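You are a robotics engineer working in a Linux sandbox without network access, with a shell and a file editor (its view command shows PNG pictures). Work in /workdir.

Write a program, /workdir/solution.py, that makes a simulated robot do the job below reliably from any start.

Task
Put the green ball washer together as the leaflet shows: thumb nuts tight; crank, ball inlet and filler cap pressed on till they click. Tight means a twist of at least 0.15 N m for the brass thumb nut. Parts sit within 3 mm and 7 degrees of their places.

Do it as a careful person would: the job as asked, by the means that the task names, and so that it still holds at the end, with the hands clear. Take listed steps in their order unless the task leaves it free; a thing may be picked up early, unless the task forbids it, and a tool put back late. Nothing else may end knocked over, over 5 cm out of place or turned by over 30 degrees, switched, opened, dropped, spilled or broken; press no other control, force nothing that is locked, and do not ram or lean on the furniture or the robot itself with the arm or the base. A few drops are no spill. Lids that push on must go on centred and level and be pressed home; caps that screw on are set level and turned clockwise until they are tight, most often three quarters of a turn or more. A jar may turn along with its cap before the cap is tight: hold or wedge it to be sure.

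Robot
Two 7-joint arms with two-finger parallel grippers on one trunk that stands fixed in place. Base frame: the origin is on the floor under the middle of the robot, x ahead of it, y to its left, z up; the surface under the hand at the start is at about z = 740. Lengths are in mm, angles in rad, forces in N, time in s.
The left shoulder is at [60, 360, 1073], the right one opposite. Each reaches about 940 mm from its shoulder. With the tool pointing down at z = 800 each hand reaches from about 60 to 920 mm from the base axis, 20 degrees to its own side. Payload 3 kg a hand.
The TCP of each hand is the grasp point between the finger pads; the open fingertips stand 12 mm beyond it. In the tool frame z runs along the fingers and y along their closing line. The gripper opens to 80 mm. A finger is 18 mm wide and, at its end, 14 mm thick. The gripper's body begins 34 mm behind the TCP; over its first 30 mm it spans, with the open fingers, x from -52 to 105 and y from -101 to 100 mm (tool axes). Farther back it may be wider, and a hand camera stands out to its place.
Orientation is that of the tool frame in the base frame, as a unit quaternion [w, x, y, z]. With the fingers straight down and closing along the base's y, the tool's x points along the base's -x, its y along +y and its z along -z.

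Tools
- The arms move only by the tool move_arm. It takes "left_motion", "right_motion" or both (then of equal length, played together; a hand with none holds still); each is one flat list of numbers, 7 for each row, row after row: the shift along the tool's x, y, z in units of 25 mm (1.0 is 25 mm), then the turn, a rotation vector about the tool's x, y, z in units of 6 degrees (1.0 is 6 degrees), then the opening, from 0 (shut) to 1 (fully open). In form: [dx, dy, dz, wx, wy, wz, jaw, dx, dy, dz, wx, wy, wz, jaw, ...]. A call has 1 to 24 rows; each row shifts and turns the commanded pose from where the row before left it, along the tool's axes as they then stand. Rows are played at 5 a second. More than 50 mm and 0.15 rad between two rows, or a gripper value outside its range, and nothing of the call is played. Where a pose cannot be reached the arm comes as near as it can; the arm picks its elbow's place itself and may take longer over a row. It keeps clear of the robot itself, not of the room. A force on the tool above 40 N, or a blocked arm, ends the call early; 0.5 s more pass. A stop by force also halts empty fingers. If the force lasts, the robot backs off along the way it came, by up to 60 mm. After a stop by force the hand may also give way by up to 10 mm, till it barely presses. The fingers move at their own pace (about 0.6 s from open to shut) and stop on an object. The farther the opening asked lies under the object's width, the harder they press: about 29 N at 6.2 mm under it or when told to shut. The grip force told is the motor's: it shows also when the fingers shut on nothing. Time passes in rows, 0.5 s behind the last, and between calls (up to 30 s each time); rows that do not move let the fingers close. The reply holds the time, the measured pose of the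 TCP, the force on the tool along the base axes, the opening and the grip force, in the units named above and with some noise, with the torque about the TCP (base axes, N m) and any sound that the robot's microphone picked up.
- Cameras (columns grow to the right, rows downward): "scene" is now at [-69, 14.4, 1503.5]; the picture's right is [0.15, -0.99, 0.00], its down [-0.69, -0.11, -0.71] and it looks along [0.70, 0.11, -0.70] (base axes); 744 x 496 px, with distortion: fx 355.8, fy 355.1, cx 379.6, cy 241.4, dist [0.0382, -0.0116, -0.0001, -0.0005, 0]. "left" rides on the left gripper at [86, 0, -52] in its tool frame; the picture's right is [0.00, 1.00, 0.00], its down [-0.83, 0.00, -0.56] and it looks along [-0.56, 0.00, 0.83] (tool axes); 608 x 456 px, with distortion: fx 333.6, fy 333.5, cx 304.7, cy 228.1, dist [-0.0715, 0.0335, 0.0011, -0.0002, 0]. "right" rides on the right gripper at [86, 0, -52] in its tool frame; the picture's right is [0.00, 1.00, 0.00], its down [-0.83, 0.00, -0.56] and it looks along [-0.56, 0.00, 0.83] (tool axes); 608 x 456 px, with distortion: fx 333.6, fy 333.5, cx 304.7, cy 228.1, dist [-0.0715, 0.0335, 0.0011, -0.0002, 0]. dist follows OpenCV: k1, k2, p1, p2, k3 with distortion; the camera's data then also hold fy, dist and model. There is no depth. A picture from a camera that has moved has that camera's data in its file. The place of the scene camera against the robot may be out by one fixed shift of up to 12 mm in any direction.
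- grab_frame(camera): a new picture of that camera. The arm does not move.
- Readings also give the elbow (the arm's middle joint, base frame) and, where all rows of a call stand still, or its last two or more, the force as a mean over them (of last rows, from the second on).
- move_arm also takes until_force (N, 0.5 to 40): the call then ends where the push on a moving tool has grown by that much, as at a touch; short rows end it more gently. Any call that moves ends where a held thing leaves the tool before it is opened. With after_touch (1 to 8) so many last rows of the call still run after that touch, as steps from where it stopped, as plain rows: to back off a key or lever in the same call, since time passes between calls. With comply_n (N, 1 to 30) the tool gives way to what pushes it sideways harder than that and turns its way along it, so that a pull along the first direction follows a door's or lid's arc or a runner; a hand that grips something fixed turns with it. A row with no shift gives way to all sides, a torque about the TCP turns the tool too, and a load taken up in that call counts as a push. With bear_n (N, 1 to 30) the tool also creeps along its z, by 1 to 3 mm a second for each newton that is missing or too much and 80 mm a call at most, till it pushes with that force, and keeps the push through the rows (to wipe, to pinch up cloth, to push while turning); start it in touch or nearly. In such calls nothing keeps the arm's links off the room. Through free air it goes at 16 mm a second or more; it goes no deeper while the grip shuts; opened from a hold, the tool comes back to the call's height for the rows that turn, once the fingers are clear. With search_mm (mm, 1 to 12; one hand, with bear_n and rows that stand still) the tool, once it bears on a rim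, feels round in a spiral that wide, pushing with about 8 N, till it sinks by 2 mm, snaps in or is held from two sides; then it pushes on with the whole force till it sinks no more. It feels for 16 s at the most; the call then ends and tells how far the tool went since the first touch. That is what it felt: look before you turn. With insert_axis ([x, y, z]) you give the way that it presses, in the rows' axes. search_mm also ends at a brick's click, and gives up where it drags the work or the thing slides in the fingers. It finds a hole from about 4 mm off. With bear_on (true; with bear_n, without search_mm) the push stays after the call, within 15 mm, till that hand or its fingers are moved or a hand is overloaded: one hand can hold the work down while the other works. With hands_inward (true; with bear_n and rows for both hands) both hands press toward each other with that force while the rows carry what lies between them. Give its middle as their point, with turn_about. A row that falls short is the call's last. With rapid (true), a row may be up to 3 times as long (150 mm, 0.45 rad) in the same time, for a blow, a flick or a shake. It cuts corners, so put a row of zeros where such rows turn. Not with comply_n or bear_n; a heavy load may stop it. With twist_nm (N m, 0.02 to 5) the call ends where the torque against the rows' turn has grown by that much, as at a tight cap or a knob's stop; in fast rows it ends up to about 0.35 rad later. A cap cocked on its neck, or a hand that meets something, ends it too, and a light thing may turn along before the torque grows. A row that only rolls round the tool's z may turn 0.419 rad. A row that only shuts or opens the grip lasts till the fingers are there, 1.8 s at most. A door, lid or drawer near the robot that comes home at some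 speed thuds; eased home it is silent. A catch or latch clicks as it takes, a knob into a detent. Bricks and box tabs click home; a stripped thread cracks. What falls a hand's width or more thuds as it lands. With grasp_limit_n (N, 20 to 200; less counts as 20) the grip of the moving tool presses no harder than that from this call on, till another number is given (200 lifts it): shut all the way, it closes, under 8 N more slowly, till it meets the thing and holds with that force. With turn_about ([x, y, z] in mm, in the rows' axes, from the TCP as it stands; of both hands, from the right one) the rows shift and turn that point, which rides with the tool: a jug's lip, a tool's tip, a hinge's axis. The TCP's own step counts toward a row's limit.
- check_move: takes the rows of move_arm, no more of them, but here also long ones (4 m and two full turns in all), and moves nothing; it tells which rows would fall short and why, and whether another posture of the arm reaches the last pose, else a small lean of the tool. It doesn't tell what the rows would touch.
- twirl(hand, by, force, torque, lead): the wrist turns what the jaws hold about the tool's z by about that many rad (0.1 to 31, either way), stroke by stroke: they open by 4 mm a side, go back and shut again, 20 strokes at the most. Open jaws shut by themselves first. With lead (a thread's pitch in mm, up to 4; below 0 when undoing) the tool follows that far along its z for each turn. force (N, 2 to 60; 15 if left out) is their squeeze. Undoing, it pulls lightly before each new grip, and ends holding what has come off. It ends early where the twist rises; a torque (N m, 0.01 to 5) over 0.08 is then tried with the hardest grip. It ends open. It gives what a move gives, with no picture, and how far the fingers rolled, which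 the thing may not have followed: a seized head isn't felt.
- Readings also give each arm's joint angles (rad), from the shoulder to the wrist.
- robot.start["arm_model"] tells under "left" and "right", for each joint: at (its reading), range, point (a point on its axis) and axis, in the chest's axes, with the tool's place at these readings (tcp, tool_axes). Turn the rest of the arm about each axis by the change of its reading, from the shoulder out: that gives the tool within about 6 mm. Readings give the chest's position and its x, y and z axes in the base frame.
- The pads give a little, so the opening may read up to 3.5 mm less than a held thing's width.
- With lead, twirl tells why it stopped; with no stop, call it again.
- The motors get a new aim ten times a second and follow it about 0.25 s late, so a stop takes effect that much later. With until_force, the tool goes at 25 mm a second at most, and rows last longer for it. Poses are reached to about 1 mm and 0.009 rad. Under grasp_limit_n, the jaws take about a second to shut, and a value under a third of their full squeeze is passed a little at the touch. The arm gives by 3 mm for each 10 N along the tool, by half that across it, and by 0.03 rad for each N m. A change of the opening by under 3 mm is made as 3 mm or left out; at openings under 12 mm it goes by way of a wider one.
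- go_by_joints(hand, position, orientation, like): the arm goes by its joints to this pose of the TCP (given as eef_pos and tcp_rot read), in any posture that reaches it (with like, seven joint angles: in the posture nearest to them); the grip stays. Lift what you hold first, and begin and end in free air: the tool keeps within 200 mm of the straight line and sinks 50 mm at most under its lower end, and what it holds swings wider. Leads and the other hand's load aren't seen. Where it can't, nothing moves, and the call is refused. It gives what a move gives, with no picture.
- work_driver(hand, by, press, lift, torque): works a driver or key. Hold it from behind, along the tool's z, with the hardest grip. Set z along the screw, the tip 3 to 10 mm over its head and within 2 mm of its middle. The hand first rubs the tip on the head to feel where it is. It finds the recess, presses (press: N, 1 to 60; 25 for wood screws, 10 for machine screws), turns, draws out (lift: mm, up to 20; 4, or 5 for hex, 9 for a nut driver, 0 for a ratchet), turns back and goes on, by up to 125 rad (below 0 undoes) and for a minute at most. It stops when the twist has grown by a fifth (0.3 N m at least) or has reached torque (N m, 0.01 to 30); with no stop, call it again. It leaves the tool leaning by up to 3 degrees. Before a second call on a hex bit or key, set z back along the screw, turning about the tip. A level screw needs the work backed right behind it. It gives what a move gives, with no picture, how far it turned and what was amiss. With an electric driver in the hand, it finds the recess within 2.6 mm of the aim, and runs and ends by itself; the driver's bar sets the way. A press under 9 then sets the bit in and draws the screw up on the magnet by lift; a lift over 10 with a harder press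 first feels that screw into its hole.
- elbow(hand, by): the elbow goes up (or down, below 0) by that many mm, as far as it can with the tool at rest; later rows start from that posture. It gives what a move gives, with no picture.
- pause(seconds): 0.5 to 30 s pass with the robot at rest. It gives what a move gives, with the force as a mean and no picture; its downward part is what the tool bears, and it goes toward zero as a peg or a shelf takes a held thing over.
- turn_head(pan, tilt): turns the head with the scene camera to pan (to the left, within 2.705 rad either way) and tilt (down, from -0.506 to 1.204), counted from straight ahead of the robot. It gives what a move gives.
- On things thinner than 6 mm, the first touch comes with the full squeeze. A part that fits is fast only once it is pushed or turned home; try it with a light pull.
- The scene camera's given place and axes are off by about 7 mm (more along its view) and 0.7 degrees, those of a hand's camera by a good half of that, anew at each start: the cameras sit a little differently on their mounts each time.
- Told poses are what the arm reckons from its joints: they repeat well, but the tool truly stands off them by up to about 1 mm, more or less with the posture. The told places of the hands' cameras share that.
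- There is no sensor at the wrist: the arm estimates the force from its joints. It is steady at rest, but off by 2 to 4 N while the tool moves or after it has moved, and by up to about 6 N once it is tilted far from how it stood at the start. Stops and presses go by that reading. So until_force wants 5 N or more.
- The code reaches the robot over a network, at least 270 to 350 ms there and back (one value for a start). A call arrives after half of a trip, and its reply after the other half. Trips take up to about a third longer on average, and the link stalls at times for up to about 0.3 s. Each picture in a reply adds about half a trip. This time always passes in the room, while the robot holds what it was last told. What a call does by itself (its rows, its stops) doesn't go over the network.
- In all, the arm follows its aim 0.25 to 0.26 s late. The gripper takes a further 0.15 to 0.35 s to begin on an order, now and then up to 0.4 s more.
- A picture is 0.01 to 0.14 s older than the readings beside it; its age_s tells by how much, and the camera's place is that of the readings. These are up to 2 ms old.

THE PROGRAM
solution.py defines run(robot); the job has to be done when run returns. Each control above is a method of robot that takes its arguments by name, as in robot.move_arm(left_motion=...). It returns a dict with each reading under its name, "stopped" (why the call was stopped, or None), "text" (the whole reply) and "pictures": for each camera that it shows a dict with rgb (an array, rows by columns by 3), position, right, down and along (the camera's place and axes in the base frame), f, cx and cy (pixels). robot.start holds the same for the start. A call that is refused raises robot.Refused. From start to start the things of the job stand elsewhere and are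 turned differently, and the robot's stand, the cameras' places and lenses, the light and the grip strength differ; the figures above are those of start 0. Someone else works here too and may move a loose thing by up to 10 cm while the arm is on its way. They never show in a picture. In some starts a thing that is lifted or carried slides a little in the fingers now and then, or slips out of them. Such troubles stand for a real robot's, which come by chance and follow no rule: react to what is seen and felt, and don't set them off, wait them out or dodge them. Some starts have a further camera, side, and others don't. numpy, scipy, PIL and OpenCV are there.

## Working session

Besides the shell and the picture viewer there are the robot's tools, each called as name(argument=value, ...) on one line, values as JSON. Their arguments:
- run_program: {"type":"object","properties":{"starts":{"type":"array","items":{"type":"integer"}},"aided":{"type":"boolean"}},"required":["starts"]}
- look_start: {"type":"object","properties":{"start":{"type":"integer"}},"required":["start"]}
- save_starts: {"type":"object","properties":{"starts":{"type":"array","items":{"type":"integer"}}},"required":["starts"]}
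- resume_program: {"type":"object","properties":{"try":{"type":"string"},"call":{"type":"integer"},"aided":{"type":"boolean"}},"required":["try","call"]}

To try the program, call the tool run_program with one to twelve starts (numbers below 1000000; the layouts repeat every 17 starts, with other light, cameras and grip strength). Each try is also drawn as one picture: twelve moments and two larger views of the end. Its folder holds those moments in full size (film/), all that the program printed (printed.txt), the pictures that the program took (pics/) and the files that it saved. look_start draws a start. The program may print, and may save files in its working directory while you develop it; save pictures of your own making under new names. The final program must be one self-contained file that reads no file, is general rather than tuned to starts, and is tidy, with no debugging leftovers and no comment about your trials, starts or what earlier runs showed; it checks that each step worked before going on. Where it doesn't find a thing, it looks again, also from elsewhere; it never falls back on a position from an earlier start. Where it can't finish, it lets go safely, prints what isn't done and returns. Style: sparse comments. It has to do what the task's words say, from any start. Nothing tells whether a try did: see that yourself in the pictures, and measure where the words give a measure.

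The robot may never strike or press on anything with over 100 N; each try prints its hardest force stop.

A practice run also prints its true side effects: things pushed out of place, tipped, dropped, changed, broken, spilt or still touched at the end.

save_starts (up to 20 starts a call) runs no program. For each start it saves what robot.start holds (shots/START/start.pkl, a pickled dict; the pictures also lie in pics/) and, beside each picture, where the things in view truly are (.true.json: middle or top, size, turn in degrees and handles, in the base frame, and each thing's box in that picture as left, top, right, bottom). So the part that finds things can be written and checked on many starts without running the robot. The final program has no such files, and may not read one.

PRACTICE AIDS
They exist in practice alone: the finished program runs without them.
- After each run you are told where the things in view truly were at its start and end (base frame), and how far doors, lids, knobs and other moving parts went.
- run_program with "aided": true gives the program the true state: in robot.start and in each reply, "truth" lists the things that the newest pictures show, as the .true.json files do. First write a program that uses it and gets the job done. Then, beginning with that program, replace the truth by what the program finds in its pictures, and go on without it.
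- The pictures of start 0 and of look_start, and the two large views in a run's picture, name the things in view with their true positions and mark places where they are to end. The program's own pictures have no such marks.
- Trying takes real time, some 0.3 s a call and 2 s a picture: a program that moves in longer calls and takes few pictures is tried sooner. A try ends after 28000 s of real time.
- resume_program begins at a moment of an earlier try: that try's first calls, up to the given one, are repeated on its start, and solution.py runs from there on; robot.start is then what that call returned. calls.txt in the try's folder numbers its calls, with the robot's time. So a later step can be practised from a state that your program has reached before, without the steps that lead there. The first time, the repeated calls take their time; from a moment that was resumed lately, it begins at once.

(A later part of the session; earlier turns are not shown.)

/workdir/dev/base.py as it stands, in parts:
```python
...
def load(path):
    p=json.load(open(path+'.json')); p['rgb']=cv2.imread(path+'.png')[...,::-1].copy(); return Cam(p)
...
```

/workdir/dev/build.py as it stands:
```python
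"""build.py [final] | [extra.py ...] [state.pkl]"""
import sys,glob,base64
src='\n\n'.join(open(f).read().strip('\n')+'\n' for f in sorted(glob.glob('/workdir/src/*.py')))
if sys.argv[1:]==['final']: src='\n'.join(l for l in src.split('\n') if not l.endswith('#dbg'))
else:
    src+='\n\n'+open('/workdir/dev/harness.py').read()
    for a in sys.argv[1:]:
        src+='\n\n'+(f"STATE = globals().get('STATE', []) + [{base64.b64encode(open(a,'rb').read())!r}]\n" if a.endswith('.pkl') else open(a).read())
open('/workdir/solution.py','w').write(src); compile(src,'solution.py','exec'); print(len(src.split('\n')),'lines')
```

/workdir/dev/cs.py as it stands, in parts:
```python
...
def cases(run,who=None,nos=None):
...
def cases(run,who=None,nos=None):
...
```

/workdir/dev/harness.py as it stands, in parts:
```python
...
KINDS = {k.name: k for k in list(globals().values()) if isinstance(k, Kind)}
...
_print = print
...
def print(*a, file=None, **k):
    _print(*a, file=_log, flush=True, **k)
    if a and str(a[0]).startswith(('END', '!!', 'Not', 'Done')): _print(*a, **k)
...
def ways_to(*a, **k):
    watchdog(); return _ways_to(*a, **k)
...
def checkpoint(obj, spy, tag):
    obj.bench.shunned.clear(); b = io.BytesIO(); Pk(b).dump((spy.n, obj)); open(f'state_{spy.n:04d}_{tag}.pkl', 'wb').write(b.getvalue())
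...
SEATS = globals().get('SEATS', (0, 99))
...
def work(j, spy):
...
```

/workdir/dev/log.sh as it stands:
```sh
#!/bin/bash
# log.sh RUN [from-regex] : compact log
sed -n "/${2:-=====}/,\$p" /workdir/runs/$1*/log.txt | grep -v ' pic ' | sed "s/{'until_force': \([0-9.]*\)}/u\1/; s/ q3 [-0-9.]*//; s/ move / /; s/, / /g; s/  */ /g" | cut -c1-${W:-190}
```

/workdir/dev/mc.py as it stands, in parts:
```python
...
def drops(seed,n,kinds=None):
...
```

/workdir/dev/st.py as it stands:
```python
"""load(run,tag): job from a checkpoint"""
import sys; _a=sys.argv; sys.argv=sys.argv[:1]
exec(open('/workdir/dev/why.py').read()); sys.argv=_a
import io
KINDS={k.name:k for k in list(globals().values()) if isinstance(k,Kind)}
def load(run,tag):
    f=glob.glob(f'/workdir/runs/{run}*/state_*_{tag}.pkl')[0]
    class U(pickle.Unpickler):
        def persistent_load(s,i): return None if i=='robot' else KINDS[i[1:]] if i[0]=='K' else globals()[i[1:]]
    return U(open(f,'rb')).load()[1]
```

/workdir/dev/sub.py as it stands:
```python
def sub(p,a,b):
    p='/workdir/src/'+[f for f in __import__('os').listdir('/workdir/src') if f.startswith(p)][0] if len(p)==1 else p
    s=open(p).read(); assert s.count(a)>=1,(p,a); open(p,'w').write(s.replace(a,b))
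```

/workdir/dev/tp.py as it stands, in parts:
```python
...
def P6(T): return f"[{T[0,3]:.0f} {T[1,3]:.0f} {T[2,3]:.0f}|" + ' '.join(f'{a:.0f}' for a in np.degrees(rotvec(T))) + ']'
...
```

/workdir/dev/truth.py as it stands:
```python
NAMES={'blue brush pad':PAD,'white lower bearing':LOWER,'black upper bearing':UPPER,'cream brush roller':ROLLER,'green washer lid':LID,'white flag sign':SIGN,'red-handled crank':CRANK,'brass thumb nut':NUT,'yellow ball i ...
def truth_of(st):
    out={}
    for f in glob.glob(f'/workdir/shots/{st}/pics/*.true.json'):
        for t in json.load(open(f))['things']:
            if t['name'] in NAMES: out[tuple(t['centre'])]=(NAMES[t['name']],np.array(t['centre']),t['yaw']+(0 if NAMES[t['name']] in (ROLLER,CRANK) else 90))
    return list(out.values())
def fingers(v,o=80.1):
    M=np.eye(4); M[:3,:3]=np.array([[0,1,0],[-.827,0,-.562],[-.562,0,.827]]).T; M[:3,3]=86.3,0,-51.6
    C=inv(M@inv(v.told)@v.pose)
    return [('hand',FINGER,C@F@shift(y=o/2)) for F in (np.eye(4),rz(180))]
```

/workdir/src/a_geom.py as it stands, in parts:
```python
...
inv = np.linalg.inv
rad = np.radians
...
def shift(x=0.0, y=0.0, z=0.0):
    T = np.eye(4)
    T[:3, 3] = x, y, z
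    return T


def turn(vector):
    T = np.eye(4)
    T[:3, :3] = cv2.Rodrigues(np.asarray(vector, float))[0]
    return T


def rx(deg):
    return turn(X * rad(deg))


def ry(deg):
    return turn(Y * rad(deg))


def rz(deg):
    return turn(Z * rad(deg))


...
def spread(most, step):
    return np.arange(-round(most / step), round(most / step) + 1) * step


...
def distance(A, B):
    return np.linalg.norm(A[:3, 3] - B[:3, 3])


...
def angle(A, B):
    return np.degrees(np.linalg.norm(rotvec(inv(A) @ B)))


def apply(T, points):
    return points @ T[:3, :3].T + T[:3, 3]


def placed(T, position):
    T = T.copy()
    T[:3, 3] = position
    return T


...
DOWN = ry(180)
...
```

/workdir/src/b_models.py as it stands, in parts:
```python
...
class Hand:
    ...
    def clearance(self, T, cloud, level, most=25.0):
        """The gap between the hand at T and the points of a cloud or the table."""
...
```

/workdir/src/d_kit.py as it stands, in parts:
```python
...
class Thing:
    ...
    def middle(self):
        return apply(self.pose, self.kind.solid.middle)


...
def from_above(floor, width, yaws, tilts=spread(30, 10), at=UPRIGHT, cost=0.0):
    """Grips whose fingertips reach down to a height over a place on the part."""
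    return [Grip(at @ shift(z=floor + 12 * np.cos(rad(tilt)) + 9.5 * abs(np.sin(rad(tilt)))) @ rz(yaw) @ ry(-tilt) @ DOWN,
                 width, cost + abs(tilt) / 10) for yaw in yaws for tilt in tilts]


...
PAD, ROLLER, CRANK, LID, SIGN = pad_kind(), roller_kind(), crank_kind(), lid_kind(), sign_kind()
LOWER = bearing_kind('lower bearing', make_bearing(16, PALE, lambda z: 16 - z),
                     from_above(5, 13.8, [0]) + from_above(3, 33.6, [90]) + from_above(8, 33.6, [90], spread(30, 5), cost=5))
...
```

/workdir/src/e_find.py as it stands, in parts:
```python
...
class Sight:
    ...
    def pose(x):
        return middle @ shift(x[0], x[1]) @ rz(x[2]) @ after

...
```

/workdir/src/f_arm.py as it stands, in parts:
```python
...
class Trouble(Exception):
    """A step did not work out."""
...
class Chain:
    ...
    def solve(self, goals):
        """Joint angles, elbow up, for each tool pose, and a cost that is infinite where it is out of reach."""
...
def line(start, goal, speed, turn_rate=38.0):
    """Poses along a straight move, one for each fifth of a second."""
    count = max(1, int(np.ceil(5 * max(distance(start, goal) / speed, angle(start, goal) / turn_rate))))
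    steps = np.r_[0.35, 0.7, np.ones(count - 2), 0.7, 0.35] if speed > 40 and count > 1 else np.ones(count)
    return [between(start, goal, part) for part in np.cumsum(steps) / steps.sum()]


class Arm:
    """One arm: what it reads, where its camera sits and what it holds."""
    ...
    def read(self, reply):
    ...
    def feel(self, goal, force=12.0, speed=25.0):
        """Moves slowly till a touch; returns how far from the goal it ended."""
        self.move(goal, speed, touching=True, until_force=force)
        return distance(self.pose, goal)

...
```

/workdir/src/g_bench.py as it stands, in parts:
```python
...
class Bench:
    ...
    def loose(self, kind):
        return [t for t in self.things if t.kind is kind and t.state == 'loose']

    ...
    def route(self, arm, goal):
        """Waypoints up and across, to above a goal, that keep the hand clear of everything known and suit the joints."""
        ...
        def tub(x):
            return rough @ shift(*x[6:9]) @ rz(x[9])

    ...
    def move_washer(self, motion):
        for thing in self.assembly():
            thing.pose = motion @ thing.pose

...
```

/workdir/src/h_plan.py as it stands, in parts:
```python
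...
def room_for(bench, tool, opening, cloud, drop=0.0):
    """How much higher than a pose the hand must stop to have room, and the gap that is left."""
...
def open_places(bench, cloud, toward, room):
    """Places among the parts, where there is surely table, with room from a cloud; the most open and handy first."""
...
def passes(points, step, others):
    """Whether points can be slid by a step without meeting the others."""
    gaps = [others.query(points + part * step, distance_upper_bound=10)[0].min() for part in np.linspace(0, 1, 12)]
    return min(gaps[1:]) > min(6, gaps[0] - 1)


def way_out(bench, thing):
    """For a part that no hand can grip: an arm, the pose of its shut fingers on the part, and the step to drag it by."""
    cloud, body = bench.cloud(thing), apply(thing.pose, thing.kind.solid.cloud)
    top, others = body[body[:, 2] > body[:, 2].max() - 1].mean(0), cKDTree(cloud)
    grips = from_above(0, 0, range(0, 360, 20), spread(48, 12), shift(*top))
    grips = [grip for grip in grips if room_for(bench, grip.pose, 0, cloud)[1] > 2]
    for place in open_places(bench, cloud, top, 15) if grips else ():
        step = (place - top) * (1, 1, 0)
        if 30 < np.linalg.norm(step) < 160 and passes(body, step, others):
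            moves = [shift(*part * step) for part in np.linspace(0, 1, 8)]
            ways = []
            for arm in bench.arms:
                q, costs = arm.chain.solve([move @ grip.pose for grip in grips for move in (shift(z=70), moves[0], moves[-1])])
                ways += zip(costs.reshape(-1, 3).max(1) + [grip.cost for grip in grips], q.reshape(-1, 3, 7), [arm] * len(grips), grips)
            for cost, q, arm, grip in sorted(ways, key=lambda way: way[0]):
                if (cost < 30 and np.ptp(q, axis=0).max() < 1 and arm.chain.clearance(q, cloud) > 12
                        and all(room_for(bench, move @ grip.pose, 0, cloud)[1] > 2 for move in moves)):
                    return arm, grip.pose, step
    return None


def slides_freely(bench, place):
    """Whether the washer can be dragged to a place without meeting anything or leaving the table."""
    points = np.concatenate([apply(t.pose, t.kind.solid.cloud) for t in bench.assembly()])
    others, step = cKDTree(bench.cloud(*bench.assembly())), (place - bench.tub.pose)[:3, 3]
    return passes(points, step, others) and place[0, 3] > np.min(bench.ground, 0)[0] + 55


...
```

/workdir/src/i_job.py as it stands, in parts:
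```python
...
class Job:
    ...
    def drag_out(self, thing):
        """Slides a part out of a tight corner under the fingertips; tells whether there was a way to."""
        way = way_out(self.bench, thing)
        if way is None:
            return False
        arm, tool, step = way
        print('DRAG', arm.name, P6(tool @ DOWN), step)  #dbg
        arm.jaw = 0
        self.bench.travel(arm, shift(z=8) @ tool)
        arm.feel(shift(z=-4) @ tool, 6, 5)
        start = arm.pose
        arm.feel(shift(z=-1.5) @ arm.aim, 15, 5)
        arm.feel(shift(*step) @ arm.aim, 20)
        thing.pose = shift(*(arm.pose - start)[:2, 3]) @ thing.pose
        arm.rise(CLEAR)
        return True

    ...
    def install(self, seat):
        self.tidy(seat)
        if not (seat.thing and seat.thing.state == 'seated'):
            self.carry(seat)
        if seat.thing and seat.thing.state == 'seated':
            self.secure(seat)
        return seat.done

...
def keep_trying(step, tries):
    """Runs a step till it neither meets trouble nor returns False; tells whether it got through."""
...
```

```bash
cd /workdir; export OMP_NUM_THREADS=1 OPENBLAS_NUM_THREADS=1; cat > /tmp/a.py <<'E'
exec(open('/workdir/dev/mc.py').read())
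import io
class Pk(pickle.Pickler):
    def persistent_id(s, o):
        if isinstance(o, Kind): return 'K' + o.name
        if isinstance(o, type) and o.__name__ in globals() and globals()[o.__name__] is o and o.__name__ not in ('Rotation',): return 'C' + o.__name__
out=[]
for st,job,seat,t in drops(1,260):
    b=job.bench; k=t.kind
    if t.middle[0]<800 and k is not SIGN: continue
    if not ways_to(b,k,t.pose,b.cloud(t),[*k.grips,*k.spare,*k.skewed]): out.append((st,job,seat,t))
f=open('/tmp/stuck.pkl','wb'); Pk(f).dump(out); f.close()
E
python3 /tmp/a.py; cat >> dev/mc.py <<'E'
def stuck():
    class U(pickle.Unpickler):
        def persistent_load(s,i): return KINDS[i[1:]] if i[0]=='K' else globals()[i[1:]]
    return U(open('/tmp/stuck.pkl','rb')).load()
E
cat > /tmp/a.py <<'E'
exec(open('/workdir/dev/mc.py').read())
for st,job,seat,t in stuck():
    b=job.bench; k=t.kind
    cloud, body = b.cloud(t), apply(t.pose, k.solid.cloud)
    top, others = body[body[:, 2] > body[:, 2].max() - 1].mean(0), cKDTree(cloud)
    o=[]
    for roll in ((0,),(-30,-15,15,30)):
        P=[shift(*top)@rz(y)@rx(r)@shift(z=14*abs(np.sin(rad(r))))@g.pose for y in range(0,360,20) for r in roll for g in from_above(0,0,[0],spread(60,12))]
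        free=[T for T in P if room_for(b,T,0,cloud)[1]>2]; ok=0; ok2=0
        for arm in b.arms if free else ():
            q,c=arm.chain.solve(free); ok+=np.isfinite(c).sum(); ok2+=sum(arm.chain.clearance(qq,cloud)>12 for qq in q[np.isfinite(c)])
        o+=[len(free),int(ok),int(ok2)]
    pl=[p for p in open_places(b,cloud,top,15) if 30<np.linalg.norm((p-top)[:2])<160]
    print(st,k.name,t.middle.round(),'tub',b.tub.pose[:2,3].round(),'leaf',b.leaflet.pose[:2,3].round(),o,'places',len(pl),sum(passes(body,(p-top)*(1,1,0),others) for p in pl),flush=True)
E
time python3 /tmp/a.py
```

```text
154 brush pad [894. 388. 750.] tub [719.  50.] leaf [919. 133.] [21, 2, 2, 151, 21, 21] places 40 4
130 brush pad [857. 103. 750.] tub [720.  50.] leaf [916.  -9.] [3, 0, 0, 17, 1, 1] places 30 9
131 brush pad [874. 216. 750.] tub [720. 150.] leaf [950. 150.] [22, 0, 0, 69, 12, 12] places 51 32
145 sign [928. 493. 742.] tub [720. 150.] leaf [939. 250.] [54, 4, 4, 97, 10, 10] places 13 0
140 thumb nut [812. -48. 752.] tub [719.  49.] leaf [901. 114.] [16, 0, 0, 62, 2, 2] places 62 59
131 lower bearing [920.  32. 758.] tub [720. 150.] leaf [950. 150.] [32, 0, 0, 148, 0, 0] places 41 38
156 sign [946. 309. 742.] tub [718.  53.] leaf [936.  20.] [108, 0, 0, 193, 1, 1] places 29 0
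138 lower bearing [901. -73. 757.] tub [721.  51.] leaf [920. -25.] [14, 1, 1, 68, 19, 18] places 24 19
133 lower bearing [819.  36. 748.] tub [720. 150.] leaf [939. 209.] [36, 0, 0, 94, 18, 17] places 36 33
140 roller [ 974. -173.  767.] tub [720.  49.] leaf [901. 114.] [104, 0, 0, 486, 0, 0] places 12 0
131 sign [951. 418. 743.] tub [720. 156.] leaf [950. 150.] [55, 0, 0, 111, 0, 0] places 23 10
149 brush pad [877.  94. 770.] tub [720.  50.] leaf [921. 100.] [30, 1, 1, 113, 29, 29] places 50 31
153 sign [727. 418. 743.] tub [718.  51.] leaf [924. -83.] [137, 115, 115, 254, 218, 218] places 79 59
140 roller [ 958. -229.  767.] tub [720.  49.] leaf [901. 114.] [186, 0, 0, 700, 3, 3] places 15 0
158 brush pad [859.  74. 749.] tub [720.  50.] leaf [953. -53.] [10, 0, 0, 28, 0, 0] places 60 18
154 brush pad [963. 397. 750.] tub [719.  50.] leaf [919. 133.] [50, 0, 0, 160, 2, 2] places 22 0
131 lower bearing [870.  45. 749.] tub [720. 150.] leaf [950. 150.] [43, 0, 0, 79, 0, 0] places 59 58
131 lower bearing [898.  -7. 749.] tub [720. 150.] leaf [950. 150.] [37, 0, 0, 125, 0, 0] places 46 37
138 lower bearing [857. -13. 749.] tub [720.  49.] leaf [920. -25.] [4, 0, 0, 24, 0, 0] places 31 17
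154 brush pad [913. 410. 750.] tub [719.  50.] leaf [919. 133.] [33, 0, 0, 178, 8, 8] places 33 3
145 roller [965.  20. 766.] tub [720. 149.] leaf [939. 250.] [49, 0, 0, 188, 0, 0] places 11 0
130 lower bearing [853. -46. 749.] tub [720.  50.] leaf [916.  -9.] [6, 0, 0, 23, 7, 7] places 41 30
131 lower bearing [885.   3. 749.] tub [720. 150.] leaf [950. 150.] [53, 0, 0, 110, 0, 0] places 56 45
133 sign [849. 493. 743.] tub [719. 149.] leaf [939. 209.] [85, 30, 30, 168, 73, 73] places 45 15
138 sign [956. 515. 743.] tub [720.  50.] leaf [920. -25.] [142, 0, 0, 267, 0, 0] places 1 0
138 sign [951. 463. 743.] tub [720.  50.] leaf [920. -25.] [137, 0, 0, 263, 0, 0] places 10 0
131 lower bearing [887.  53. 749.] tub [720. 150.] leaf [950. 150.] [25, 0, 0, 78, 0, 0] places 54 46
138 sign [939. 340. 743.] tub [720.  50.] leaf [920. -25.] [138, 4, 4, 253, 7, 7] places 44 12
real	1m9.647s
user	1m8.719s
sys	0m0.106s
```

```bash
cd /workdir; export OMP_NUM_THREADS=1 OPENBLAS_NUM_THREADS=1; cat > /tmp/e.py <<'E'
exec(open('/workdir/dev/sub.py').read())
s=open('/workdir/src/h_plan.py').read()
a=s.index('def way_out'); b=s.index('def slides_freely')
s=s[:a]+'''def way_out(bench, thing):
    """For a part that no hand can grip: an arm, the pose of its shut fingers on the part, and the step to drag it by."""
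    cloud, body = bench.cloud(thing), apply(thing.pose, thing.kind.solid.cloud)
    top, others = body[body[:, 2] > body[:, 2].max() - 1].mean(0), cKDTree(cloud)
    tips = np.array(list(product((-9.5, 9.5), (-12, 12), [12])))
    turns = [rz(yaw) @ rx(roll) @ ry(tilt) @ DOWN for yaw in range(0, 360, 20) for roll in spread(36, 12) for tilt in spread(60, 12)]
    tools = [placed(T, top - np.average(p, 0, np.exp(p[:, 2].min() - p[:, 2]))) for T in turns for p in [apply(T, tips)]]
    tools = [tool for tool in tools if tool[2, 2] < -0.5 and room_for(bench, tool, 0, cloud)[1] > 2]
    ways = [(cost + 10 * tool[2, 2], arm, tool, q) for arm in bench.arms if tools
            for tool, q, cost in zip(tools, *arm.chain.solve(tools)) if cost < np.inf and arm.chain.clearance(q, cloud) > 12]
    ways.sort(key=lambda way: way[0])
    for place in open_places(bench, cloud, top, 15):
        step = (place - top) * (1, 1, 0)
        if 30 < np.linalg.norm(step) < 160 and passes(body, step, others):
            for _, arm, tool, start in ways[:30]:
                path = [shift(*part * step) @ tool for part in np.linspace(1, 0, 8, endpoint=False)]
                if all(room_for(bench, T, 0, cloud)[1] > 2 for T in path):
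                    q, costs = arm.chain.solve(path + [shift(z=70) @ tool])
                    if costs.max() < np.inf and np.abs(q - start).max() < 1.2 and arm.chain.clearance(q, cloud) > 12:
                        return arm, tool, step
    return None


'''+s[b:]
open('/workdir/src/h_plan.py','w').write(s)
E
python3 /tmp/e.py; python3 dev/build.py; cat > /tmp/a.py <<'E'
exec(open('/workdir/dev/mc.py').read())
def free(b,t): return ways_to(b,t.kind,t.pose,b.cloud(t),[*t.kind.grips,*t.kind.spare,*t.kind.skewed])
for st,job,seat,t in stuck():
    b=job.bench; k=t.kind
    o=[st,k.name,t.middle.round(),t.pose[2,:3].round()]; t0=time.time()
    for ahead in (-45,-95,45):
        if slides_freely(b,b.tub.pose@shift(ahead)):
            b.move_washer(shift(ahead)); ok=free(b,t); b.move_washer(shift(-ahead))
            if ok: o.append(f'SHOVE{ahead}'); break
    for n in range(3):
        w=way_out(b,t)
        if w is None: o.append('NONE'); break
        t.pose=shift(*w[2])@t.pose; o+= [w[0].name[0],w[2].round()[:2]]
        if free(b,t): o.append('ok'); break
    print(*o,f'{time.time()-t0:.0f}s',flush=True)
E
time python3 /tmp/a.py
```

```text
2475 lines
154 brush pad [894. 388. 750.] [-1.  0.  0.] l [-48. -76.] ok 4s
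130 brush pad [857. 103. 750.] [1. 0. 0.] SHOVE-45 NONE 4s
131 brush pad [874. 216. 750.] [-1.  0.  0.] SHOVE-45 l [-12.  99.] ok 4s
145 sign [928. 493. 742.] [-1.  0.  0.] NONE 2s
140 thumb nut [812. -48. 752.] [-1.  0.  0.] SHOVE-45 NONE 6s
131 lower bearing [920.  32. 758.] [-1.  0.  0.] NONE 3s
156 sign [946. 309. 742.] [-1.  0.  0.] NONE 3s
138 lower bearing [901. -73. 757.] [-1.  0.  0.] SHOVE-45 r [-156.  -14.] ok 5s
133 lower bearing [819.  36. 748.] [0. 1. 0.] SHOVE-45 l [-88. -30.] ok 5s
140 roller [ 974. -173.  767.] [0. 0. 1.] NONE 3s
131 sign [951. 418. 743.] [1. 0. 0.] NONE 2s
149 brush pad [877.  94. 770.] [0. 0. 1.] SHOVE-45 l [-57. 133.] ok 5s
153 sign [727. 418. 743.] [1. 0. 0.] l [-37.   3.] ok 4s
140 roller [ 958. -229.  767.] [0. 0. 1.] NONE 4s
158 brush pad [859.  74. 749.] [1. 0. 0.] SHOVE-95 NONE 5s
154 brush pad [963. 397. 750.] [-1.  0.  0.] NONE 3s
131 lower bearing [870.  45. 749.] [0. 0. 1.] NONE 4s
131 lower bearing [898.  -7. 749.] [ 0.  0. -1.] NONE 3s
138 lower bearing [857. -13. 749.] [ 0.  0. -1.] SHOVE-95 NONE 5s
154 brush pad [913. 410. 750.] [1. 0. 0.] NONE 3s
145 roller [965.  20. 766.] [0. 0. 1.] NONE 3s
130 lower bearing [853. -46. 749.] [0. 0. 1.] SHOVE-95 NONE 5s
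131 lower bearing [885.   3. 749.] [ 0.  0. -1.] NONE 4s
133 sign [849. 493. 743.] [1. 0. 0.] l [ -77. -104.] ok 3s
138 sign [956. 515. 743.] [1. 0. 0.] NONE 3s
138 sign [951. 463. 743.] [-1.  0.  0.] NONE 3s
131 lower bearing [887.  53. 749.] [ 0.  0. -1.] NONE 4s
138 sign [939. 340. 743.] [-1.  0.  0.] l [-94. -68.] ok 3s
real	1m46.322s
user	1m44.774s
sys	0m0.172s
```

```bash
cd /workdir; export OMP_NUM_THREADS=1 OPENBLAS_NUM_THREADS=1; cat > /tmp/a.py <<'E'
exec(open('/workdir/dev/cs.py').read())
import time
prev={}; C=Counter(); tt=[]
for st,no,who,job,arm,seat in cases('034'):
    key=(st,arm.name)
    if key in prev and distance(prev[key],arm.aim)+angle(prev[key],arm.aim)>60:
        goal=arm.aim; arm.aim=shift(z=25)@prev[key]; t0=time.process_time()
        try:
            w=job.bench.route(arm,goal); C[len(w)]+=1
        except Trouble: print(st,no,'NO WAY')
        tt.append(time.process_time()-t0); arm.aim=goal
        if tt[-1]>3: print(st,no,round(tt[-1],1))
    prev[key]=arm.aim
print(C,np.percentile(tt,[50,90,99,100]))
E
time python3 /tmp/a.py | tail -40
```

```text
Counter({2: 669, 3: 34, 4: 9, 5: 9}) [0.03 0.15 0.3  0.41]
real	0m48.086s
user	0m47.519s
sys	0m0.126s
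```

```bash
cd /workdir; export OMP_NUM_THREADS=1 OPENBLAS_NUM_THREADS=1; head -12 dev/tp.py | cut -c1-200; cat > /tmp/a.py <<'E'
exec(open('/workdir/dev/cs.py').read())
def R(p,v): return shift(*p)@turn(rad(np.array(v,float)))@DOWN
def show(b,arm,goal):
    way=b.route(arm,goal); P=[T for leg in zip(way,way[1:]) for T in line(*leg,170)]; q,c=arm.chain.solve(P)
    print([P6(T@DOWN) for T in way]); print(q[::3,4:].round(1).T, np.isinf(c).sum())
for st,no,who,job,arm,seat in cases('034_start149',['observe'],[220]):
    b=job.bench; arm.aim=R((814,234,842),(-55.8,23.1,125.2)); show(b,arm,R((816,232,841),(0,0,-45)))
    t=b.loose(LOWER)[0]; arm.held=t; t.state='held'; arm.grip=inv(R((816,233,755),(-55.8,23.1,125.2)))@t.pose
    arm.aim=R((816,233,865),(-55.8,23.1,125.2)); show(b,arm,R((630.4,-182.2,857),(-13,-31.3,-43.7)))
for st,no,who,job,arm,seat in cases('034_start158',['observe'],[278]):
    b=job.bench; show(b,arm,R((706.8,-206.6,841),(-38.9,39.1,83.5)))
E
python3 /tmp/a.py
cat > dev/c2s.py <<'E'
"""c2s.py RUN NO : state file from the case of picture NO (resume at call NO-1)"""
import pickle,sys,glob,io
run,no=sys.argv[1],int(sys.argv[2])
exec(open('/workdir/dev/cs.py').read())
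class Fk: pass
for st,n,who,job,arm,seat in cases(run,None,[no]):
    class Pk(pickle.Pickler):
        def persistent_id(s,o):
            if isinstance(o,Kind): return 'K'+o.name
            if type(o).__name__=='Fake': return 'robot'
            if isinstance(o,type) and globals().get(o.__name__) is o and o.__name__!='Rotation': return 'C'+o.__name__
    job.bench.shunned.clear()
    Pk(open(f'/tmp/st_{st}_{no-1}.pkl','wb')).dump((no-1,job)); print(f'/tmp/st_{st}_{no-1}.pkl',who)
E
python3 dev/c2s.py 034_start138 445; ls runs/034_start154/*.pkl runs/034_start149/*.pkl runs/034_start158/*.pkl
```

```text
"""offline planning test on the true layouts"""
exec(open('/workdir/dev/lib.py').read()); exec(open('/workdir/dev/truth.py').read())
def P6(T): return f"[{T[0,3]:.0f} {T[1,3]:.0f} {T[2,3]:.0f}|" + ' '.join(f'{a:.0f}' for a in np.degrees(rotvec(T))) + ']'
class R: pass
L=pickle.load(open('/workdir/dev/leaflets.pkl','rb'))
def world(st):
    r=R(); r.start=pickle.load(open(f'/workdir/shots/{st}/start.pkl','rb'))
    j=Job(r); b=j.bench
    b.tub=Thing(TUB,shift(720-float(os.environ.get('PULL',0)),150 if st in (7,9,12,14) else 50,740),'fixed'); b.leaflet=Thing(LEAFLET,L[st],'fixed'); b.things=[b.tub,b.leaflet]
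    for k,p,yaw in truth_of(st):
        if any(t.kind is k and np.linalg.norm(t.middle[:2]-p[:2])<5 for t in b.things): continue
        stand,_,rest=k.stands[0]; base=shift(p[0],p[1],740)@rz(yaw)@shift(*-apply(stand,k.solid.middle)[:2])
['[814 234 842|-56 23 125]', '[816 232 841|-0 -0 -45]']
[[ 1.5  1.3  1.1  0.9  0.7  0.5  0.3  0.2  0. ]
 [ 0.5  0.6  0.8  1.   1.1  1.2  1.2  1.2  1. ]
 [ 1.1  1.   0.8  0.6  0.4  0.2 -0.1 -0.4 -0.6]] 0
['[816 233 900|-56 23 125]', '[595 135 900|-44 -5 52]', '[630 -182 900|-13 -31 -44]']
[[ 1.4  1.5  1.6  1.7  1.7  1.6  1.5  1.1  0.6  0.1]
 [ 0.5  0.5  0.5  0.4  0.4  0.3  0.2  0.2  0.1  0.2]
 [ 1.2  0.8  0.4  0.  -0.2 -0.4 -0.5 -0.4 -0.3 -0.1]] 0
['[706 -238 841|39 39 -84]', '[707 -222 841|4 26 6]', '[707 -207 841|-39 39 83]']
[[ 1.   0.8  0.6  0.4  0.2  0.1 -0.1 -0.3 -0.5 -0.8]
 [ 1.1  1.2  1.4  1.5  1.5  1.5  1.6  1.6  1.6  1.4]
 [ 0.8  0.7  0.5  0.3  0.1  0.  -0.2 -0.4 -0.6 -0.8]] 0
runs/034_start149/cases.pkl
runs/034_start149/fits.pkl
runs/034_start149/state_0036_survey.pkl
runs/034_start149/state_0053_s0.pkl
runs/034_start149/state_0071_s1.pkl
runs/034_start149/state_0117_s2.pkl
runs/034_start154/cases.pkl
runs/034_start154/fits.pkl
runs/034_start154/state_0038_survey.pkl
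runs/034_start154/state_0068_s0.pkl
runs/034_start158/cases.pkl
runs/034_start158/fits.pkl
runs/034_start158/state_0036_survey.pkl
runs/034_start158/state_0055_s0.pkl
runs/034_start158/state_0072_s1.pkl
runs/034_start158/state_0094_s2.pkl
runs/034_start158/state_0125_s3.pkl
runs/034_start158/state_0145_s4.pkl
runs/034_start158/state_0164_s5.pkl
```

```bash
cd /workdir; export OMP_NUM_THREADS=1 OPENBLAS_NUM_THREADS=1; sed -i 's/^run,no=/RUN_,no=/; s/cases(run,None/cases(RUN_,None/' dev/c2s.py; python3 dev/c2s.py 034_start138 445; cat > /tmp/x.py <<'E'
def resumed(j, spy):
    global SEATS
    JOB[:] = [j]; n = sum(s.done for s in j.seats); SEATS = (0, n + 1); work(j, spy)
E
python3 dev/build.py /tmp/x.py /tmp/st_138_444.pkl runs/034_start154/state_0068_s0.pkl
```

```text
/tmp/st_138_444.pkl observe
2486 lines
```

resume_program(try="034_start154", call=68)

```text
start 154: the program ran to its end; ended at 461 s after 95 calls; force stops 0; side effects: none; picture: runs/036_start154/film.png
truly, at the start (base frame, mm): blue brush pad middle [877.0, 169.0, 770.0], turned -96.0 degrees; white lower bearing middle [659.0, -81.0, 748.0], turned -62.0 degrees; black upper bearing middle [660.0, -266.0, 756.0], turned -126.0 degrees; blue brush pad middle [878.0, 291.0, 770.0], turned -78.0 degrees; white lower bearing middle [686.0, -185.0, 748.0], turned -78.0 degrees; black upper bearing middle [764.0, -255.0, 756.0], turned -92.0 degrees; cream brush roller middle [841.0, -225.0, 772.0], turned 3.0 degrees; green washer lid middle [694.0, 253.0, 752.0], turned -92.0 degrees; white flag sign middle [825.0, 429.0, 780.0], turned -61.0 degrees; red-handled crank middle [566.0, -126.0, 750.0], turned -29.0 degrees; brass thumb nut middle [587.0, -208.0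, 746.0], turned -86.0 degrees; brass thumb nut middle [554.0, -291.0, 746.0], turned -68.0 degrees; brass thumb nut middle [633.0, -200.0, 746.0], turned -102.0 degrees; brass thumb nut middle [766.0, -219.0, 746.0], turned -79.0 degrees; yellow ball inlet middle [620.0, 387.0, 755.0], turned -59.0 degrees; blue filler cap middle [734.0, 405.0, 750.0], turned -64.0 degrees
truly, at the end (base frame, mm): blue brush pad middle [795.0, 49.0, 809.0], turned -89.0 degrees; white lower bearing middle [659.0, -81.0, 748.0], turned -62.0 degrees; black upper bearing middle [660.0, -266.0, 756.0], turned -126.0 degrees; blue brush pad middle [644.0, 50.0, 809.0], turned 90.0 degrees; white lower bearing middle [686.0, -185.0, 748.0], turned -78.0 degrees; black upper bearing middle [764.0, -255.0, 756.0], turned -92.0 degrees; cream brush roller middle [841.0, -225.0, 772.0], turned 3.0 degrees; green washer lid middle [694.0, 253.0, 752.0], turned -92.0 degrees; white flag sign middle [824.0, 429.0, 780.0], turned -63.0 degrees; red-handled crank middle [566.0, -126.0, 750.0], turned -29.0 degrees; brass thumb nut middle [587.0, -208.0, 746.0], turned -86.0 degrees; brass thumb nut middle [554.0, -291.0, 746.0], turned -68.0 degrees; brass thumb nut middle [633.0, -200.0, 746.0], turned -102.0 degrees; brass thumb nut middle [766.0, -219.0, 746.0], turned -79.0 degrees; yellow ball inlet middle [620.0, 387.0, 755.0], turned -59.0 degrees; blue filler cap middle [734.0, 405.0, 750.0], turned -64.0 degrees
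Not fitted ['right lower bearing', 'left lower bearing', 'roller', 'right upper bearing', 'left upper bearing', 'crank', 'lid', 'near right thumb nut', 'near left thumb nut', 'far left thumb nut', 'far right thumb nut', 'filler cap', 'ball inlet', 'sign'] unsure []
TROUBLES ['there is no room to take the brush pad', 'there is no room to take the brush pad'] {'STOPOVER': 5, 'DRAG': 2, 'PUSHED': 1, 'LOST': 1}
END calls 163 robot time 460 real 369 cpu 81
```

resume_program(try="034_start138", call=444)

```text
start 138: the program ran to its end; ended at 1372 s after 121 calls; force stops 0; side effects: none; picture: runs/037_start138/film.png
truly, at the start (base frame, mm): blue brush pad middle [777.0, 226.0, 770.0], turned -106.0 degrees; white lower bearing middle [674.0, -105.0, 748.0], turned -86.0 degrees; black upper bearing middle [808.0, -115.0, 756.0], turned -107.0 degrees; blue brush pad middle [840.0, 238.0, 770.0], turned -106.0 degrees; white lower bearing middle [822.0, -73.0, 748.0], turned -56.0 degrees; black upper bearing middle [662.0, -205.0, 756.0], turned -94.0 degrees; cream brush roller middle [800.0, -220.0, 772.0], turned -11.0 degrees; green washer lid middle [647.0, 237.0, 752.0], turned -94.0 degrees; white flag sign middle [895.0, 401.0, 780.0], turned -121.0 degrees; red-handled crank middle [594.0, -93.0, 750.0], turned 26.0 degrees; brass thumb nut middle [586.0, -218.0, 746.0], turned -95.0 degrees; brass thumb nut middle [570.0, -274.0, 746.0], turned -108.0 degrees; brass thumb nut middle [557.0, -179.0, 746.0], turned -96.0 degrees; brass thumb nut middle [639.0, -266.0, 746.0], turned -101.0 degrees; yellow ball inlet middle [560.0, 406.0, 755.0], turned -100.0 degrees; blue filler cap middle [719.0, 402.0, 750.0], turned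 -123.0 degrees
truly, at the end (base frame, mm): blue brush pad middle [795.0, 51.0, 809.0], turned -90.0 degrees; cream brush roller middle [719.0, 40.0, 807.0], turned -180.0 degrees; green washer lid middle [719.0, 50.0, 852.0], turned -89.0 degrees; white flag sign middle [895.0, 401.0, 780.0], turned -121.0 degrees; red-handled crank middle [720.0, -45.0, 786.0], turned 31.0 degrees; brass thumb nut middle [644.0, 112.0, 851.0], turned -79.0 degrees; brass thumb nut middle [794.0, 114.0, 851.0], turned -94.0 degrees; brass thumb nut middle [645.0, -14.0, 851.0], turned -101.0 degrees; brass thumb nut middle [795.0, -12.0, 851.0], turned -156.0 degrees
Not fitted ['filler cap', 'ball inlet', 'sign'] unsure []
TROUBLES ['the thumb nut finds no thread, so it is upside down'] {'STOPOVER': 2, 'SEARCHED': 2, 'SLID': 1}
END calls 565 robot time 1372 real 514 cpu 42
```

```bash
cd /workdir; W=150 dev/log.sh 036_start154 | grep -v "^ fit\|^ washer" | cut -c1-150 | head -64; echo; W=150 dev/log.sh 037_start138 | grep "^PLAN\|spot\|Trouble\|rise\|SEARCH\|seated\|swing"
```

```text
===== near brush pad
PLAN near brush pad 0.8s NONE
PLAN near brush pad 0.7s NONE
PLAN near brush pad 0.7s NONE
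PLAN near brush pad 0.7s NONE
 #69 160s l n13 [856.6 401.6 858.2] F[-0.5 -0.9 0.1] o79.7 g0.2 
 spot brush pad [881.4 401. 749.6] up [-1 0 0] yaw 104 0.75+0.69 vis 0.74 range 200 next [1 0 0] 0.70+0.66
 observe 1.1s sign0.5 pad2.9 
PLAN near brush pad 0.7s NONE
PLAN near brush pad 0.7s NONE
PLAN near brush pad 0.7s NONE
PLAN near brush pad 0.7s NONE
DRAG left [890.3 396.2 775.9 | 21.6 -15.9 -22.1] [-40.42 -95.67 -0. ]
 #71 169s l n7 [890.0 395.3 855.4] F[-1.2 0.4 -0.6] o0.0 g34.6 
 #72 173s l n15 [890.0 396.7 783.8] F[-1.3 0.0 -0.6] o0.0 g34.7 u12.0 
 #73 176s l n12 [891.3 396.2 778.8] F[0.1 0.7 0.7] o0.0 g34.6 u6 stopped in row 10 (left hand): TOUCH
 #74 177s l n2 [891.1 395.9 778.7] F[-0.9 0.9 2.9] o0.0 g35.0 u15 
 #75 182s l n21 [851.0 301.2 777.3] F[-0.1 0.2 0.5] o0.0 g34.9 u20 
 #76 186s l n11 [850.7 300.4 861.7] F[-0.9 0.3 -1.6] o0.0 g34.3 
 #77 188s l n7 [817.7 303.3 859.1] F[0.1 -0.2 -0.2] o79.8 g0.0 
 spot brush pad [871. 364.5 749.6] up [-1 0 0] yaw 84 0.93+0.80 vis 1.00 range 226 next [-1 0 0] 0.78+0.64
 observe 0.8s cap0.1 +brush pad LOST brush pad [841.05 305.99 749.63]
PLAN near brush pad 13.1s cost 86.3 left w65.55116025277165 skewed STOPOVER tool [871.0 364.5 758.8 | 12.5 0.1 -178.5] -> [842.1 217.6 758.8 | 8.9 4.4
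 #79 208s l n24 [868.9 361.9 855.8] F[-0.9 0.5 -0.4] o79.8 g0.0 
 #80 209s l n2 [870.7 364.6 855.7] F[0.4 -0.9 -0.7] o79.8 g0.0 
 #81 211s l n3 [871.5 364.9 842.3] F[0.0 -0.7 -0.1] o79.8 g0.0 u12.0 
 observe 0.1s cap2.1 pad1.7 
Trouble: there is no room to take the brush pad.
PLAN near brush pad 0.7s NONE
PLAN near brush pad 0.7s NONE
PLAN near brush pad 0.7s NONE
PLAN near brush pad 0.7s NONE
DRAG left [880.1 363.2 774.4 | 9.8 -13.9 -21.1] [-28.97 -59.55 -0. ]
 #83 222s l n24 [880.2 364.7 855.4] F[0.5 -0.6 -1.0] o0.0 g34.7 
 #84 226s l n15 [880.1 364.0 782.4] F[0.0 -0.3 -0.7] o0.0 g35.2 u12.0 
 #85 230s l n12 [880.9 363.9 774.2] F[1.4 1.0 0.0] o0.0 g35.0 u6 stopped in row 12 (left hand): TOUCH
 #86 231s l n2 [880.1 363.8 773.9] F[0.4 1.6 2.8] o0.0 g35.0 u15 
 #87 234s l n14 [850.6 303.9 774.1] F[-0.4 0.7 1.7] o0.0 g34.8 u20 
 #88 238s l n11 [850.5 304.0 857.7] F[0.5 -0.5 -1.9] o0.0 g34.4 
 #89 240s l n6 [817.9 302.1 859.3] F[0.7 -1.1 -0.9] o79.5 g0.1 
 spot brush pad [841.3 304.9 749.6] up [-1 0 0] yaw 84 0.93+0.83 vis 1.00 range 200 next [1 0 0] 0.81+0.70
 observe 1.0s cap2.0 +brush pad 
PLAN near brush pad 14.7s cost 85.0 left w56.85588169431869 skewed STOPOVER tool [841.3 304.9 760.5 | 21.7 17.0 -102.2] -> [722.1 -122.4 760.5 | -17.3
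 #91 260s l n16 [840.8 304.9 840.6] F[-0.8 -2.3 0.2] o68.5 g0.0 
 observe 0.1s cap1.8 pad1.0 
 #93 262s l n1 [842.3 305.5 841.2] F[-1.4 -0.8 0.3] o68.5 g0.1 
 #94 266s l n17 [842.0 305.6 761.6] F[0.3 -0.9 0.7] o68.5 g0.1 u10 
 #95 268s l n1 [842.0 305.6 761.6] F[0.3 -0.9 0.5] o37.1 g44.6 
 #96 271s l n12 [841.5 305.9 866.6] F[0.7 -1.6 -1.8] o37.1 g45.0 
 #97 277s l n24 [594.5 54.7 900.9] F[0.8 -0.1 -0.6] o37.0 g43.9 
 #98 281s l n14 [722.4 -122.2 902.1] F[-0.4 1.0 -0.4] o37.0 g44.1 
 #99 284s l n10 [722.4 -121.9 855.5] F[-0.1 0.2 0.2] o37.0 g44.2 u12.0 
 spot thumb nut [ 765.5 -218.4 746.6] up [0 0 1] yaw -0 0.78+0.89 vis 1.00 range 207 
 observe 0.5s cran1.0 nut1.0 nut0.5 bear0.6 bear0.7 bear0.9 roll0.9 +thumb nut 
 #101 290s l n19 [722.7 -121.2 764.1] F[0.5 -0.6 -0.1] o37.0 g43.7 u10 
 #102 291s l n4 [723.3 -121.7 762.9] F[-1.5 -0.2 4.4] o37.0 g44.4 u6 
 #103 293s l n1 [723.2 -121.7 762.9] F[-0.2 -0.6 -0.5] o69.0 g0.0 
 #104 296s l n11 [722.3 -121.3 845.2] F[-0.2 -1.6 -1.2] o69.0 g0.1 
PLAN near brush pad 4.6s cost 41.2 right w50 STOPOVER tool [722.1 -136.7 757.1 | 25.9 -25.9 87.3] -> [722.1 -129.8 784.8 | 44.4 44.4 -81.8]
 #105 306s l n24 [443.5 444.3 1014.2] F[1.9 -0.6 0.8] o69.0 g0.1 
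 #106 308s l n2 [429.8 470.0 1021.3] F[1.9 -1.3 -1.3] o69.0 g0.0 
 #107 312s r n17 [721.6 -135.5 841.8] F[0.0 -1.3 0.0] o62.1 g0.0 
 spot brush pad [ 724. -120.9 749.6] up [-1 0 0] yaw -98 0.92+0.95 vis 1.00 range 144 next [-1 0 0] 0.79+0.70
 spot lower bearing [883.6 138. 748.6] up [0 0 1] yaw 162 0.64+0.50 vis 1.00 range 416 next [0 0 1] 0.64+0.45

 spot thumb nut [ 629.2 -268.9 746.6] up [0 0 1] yaw 0 0.72+0.90 vis 1.00 range 262 next [ 0 0 -1] 0.72+0.90
PLAN far right thumb nut 0.4s cost 21.7 right w22 tool [629.2 -268.9 757.8 | 2.1 -15.9 14.9] -> [796.1 -11.5 862.6 | 4.4 -15.6 31.1]
 spot thumb nut [ 628.8 -268.9 746.6] up [0 0 1] yaw 0 0.82+0.84 vis 1.00 range 142 next [ 0 0 -1] 0.82+0.84
 rise 0.0 left 10.7
 SEARCHED [-2.44 -0.43 -0.19]
Trouble: the thumb nut finds no thread so it is upside down.
PLAN far right thumb nut 28.9s cost 72.5 right w22 STOPOVER tool [634.1 -267.5 756.9 | -6.3 47.7 14.1] -> [558.2 206.4 759.4 | 13.0 -31.3 43.7]
 spot thumb nut [ 630.4 -268.3 746.6] up [0 0 1] yaw -0 0.81+0.86 vis 1.00 range 183 next [ 0 0 -1] 0.81+0.86
PLAN far right thumb nut 6.8s cost 46.4 left w22 STOPOVER tool [572.2 220.4 756.9 | -18.8 45.4 42.3] -> [642.2 -224.5 759.4 | -13.0 -31.3 -43.7]
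 spot thumb nut [566.9 209.9 751.7] up [-1 0 0] yaw 48 0.78+0.70 vis 1.00 range 187 next [-1 0 0] 0.78+0.70
PLAN far right thumb nut 0.4s cost 21.0 left w22 tool [644.8 -227.0 758.4 | -9.4 -22.7 -44.3] -> [795.1 -12.9 863.2 | -6.0 -23.5 -28.2]
 spot thumb nut [ 646.1 -227.4 746.6] up [0 0 1] yaw -0 0.82+0.84 vis 1.00 range 145 next [ 0 0 -1] 0.82+0.84
 rise 0.0 left 11.3
 SEARCHED [-2.1 -0.05 6.27]
 seated 1.53 [-0.4 -0.9 6.1 | 0.1 -0.9 -0.0] False []
 swing 70.0 -60.0
 seated 1.52 [0.1 -0.7 -0.3 | 0.1 -0.4 0.0] True []
```

```bash
cd /workdir; export OMP_NUM_THREADS=1 OPENBLAS_NUM_THREADS=1; cat > /tmp/e.py <<'E'
exec(open('/workdir/dev/sub.py').read())
sub('i',"""        arm.feel(shift(z=-4) @ tool, 6, 5)
        start = arm.pose
        arm.feel(shift(z=-1.5) @ arm.aim, 15, 5)
        arm.feel(shift(*step) @ arm.aim, 20)
""","""        arm.feel(shift(z=-4) @ tool, 8, 5)
        start = arm.pose
        arm.feel(shift(z=-1.5) @ arm.aim, 15, 5)
        arm.feel(shift(*step - 2 * Z) @ tool, 20)
""")
E
python3 /tmp/e.py; cat > dev/x_drop.py <<'E'
# practice only: let each part go once on its way, to try the recoveries
import random
PLANB = globals().get('PLANB')
ARMED = [None]; RNG = random.Random()
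_play = Arm.play
def play(self, poses, touching=False, **how):
    who = {sys._getframe(k).f_code.co_name for k in range(1, 5)}
    if self.held and ARMED[0] is not None and not how and who & {'rise', 'travel'}:
        if ARMED[0] > len(poses): ARMED[0] -= len(poses)
        else:
            n = max(1, ARMED[0]); ARMED[0] = None; name = self.held.kind.name
            _play(self, poses[:n]); held, self.held = self.held, None
            self.jaw = min(80, self.width + 14); _play(self, [self.aim] * 2, True)
            print('DROP', name, P6(self.pose @ self.grip), 'from', self.origin.pose[:3, 3].round())
            self.jaw = 0; _play(self, [self.aim] * 2, True); self.held = held; self.opening = 0.0
            raise Trouble(f'the {name} slipped out of the fingers')
    return _play(self, poses, touching, **how)
Arm.play = play
def work(j, spy):
    seed = int(abs(spy.start['right_eef_pos'][1]) * 10 + abs(spy.start['left_eef_pos'][0]) * 10); RNG.seed(seed + SALT)
    half = PLANB if PLANB is not None else RNG.random() < 0.5
    order = [8, 9, 12, 13, 14, 15] if half else list(range(8)); res = []; broken = False
    for i in order:
        s = j.seats[i]
        if s.done or broken and i in (4, 5, 6, 7, 9, 12, 13, 14, 15): continue
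        print('=====', s.name); j.bench.shunned.clear(); ARMED[0] = RNG.randint(4, 26); n0 = spy.n
        try: ok = keep_trying(lambda: j.install(s), 24)
        except Stuck as e: print('Stuck', e); ok = False
        ARMED[0] = None; res.append(f"{s.name}:{'ok' if ok else 'FAIL'}{spy.n - n0}"); _print(res[-1], end=' | ')
        if not ok:
            keep_trying(j.tidy, 2); broken |= i in (2, 3, 4, 8)
            if any(a.held for a in j.bench.arms): break
        keep_trying(j.put_washer_back, 2)
        checkpoint(j, spy, f's{i}')
    keep_trying(j.withdraw, 3)
SALT = 0
E
python3 dev/build.py dev/x_drop.py
```

```text
2513 lines
```

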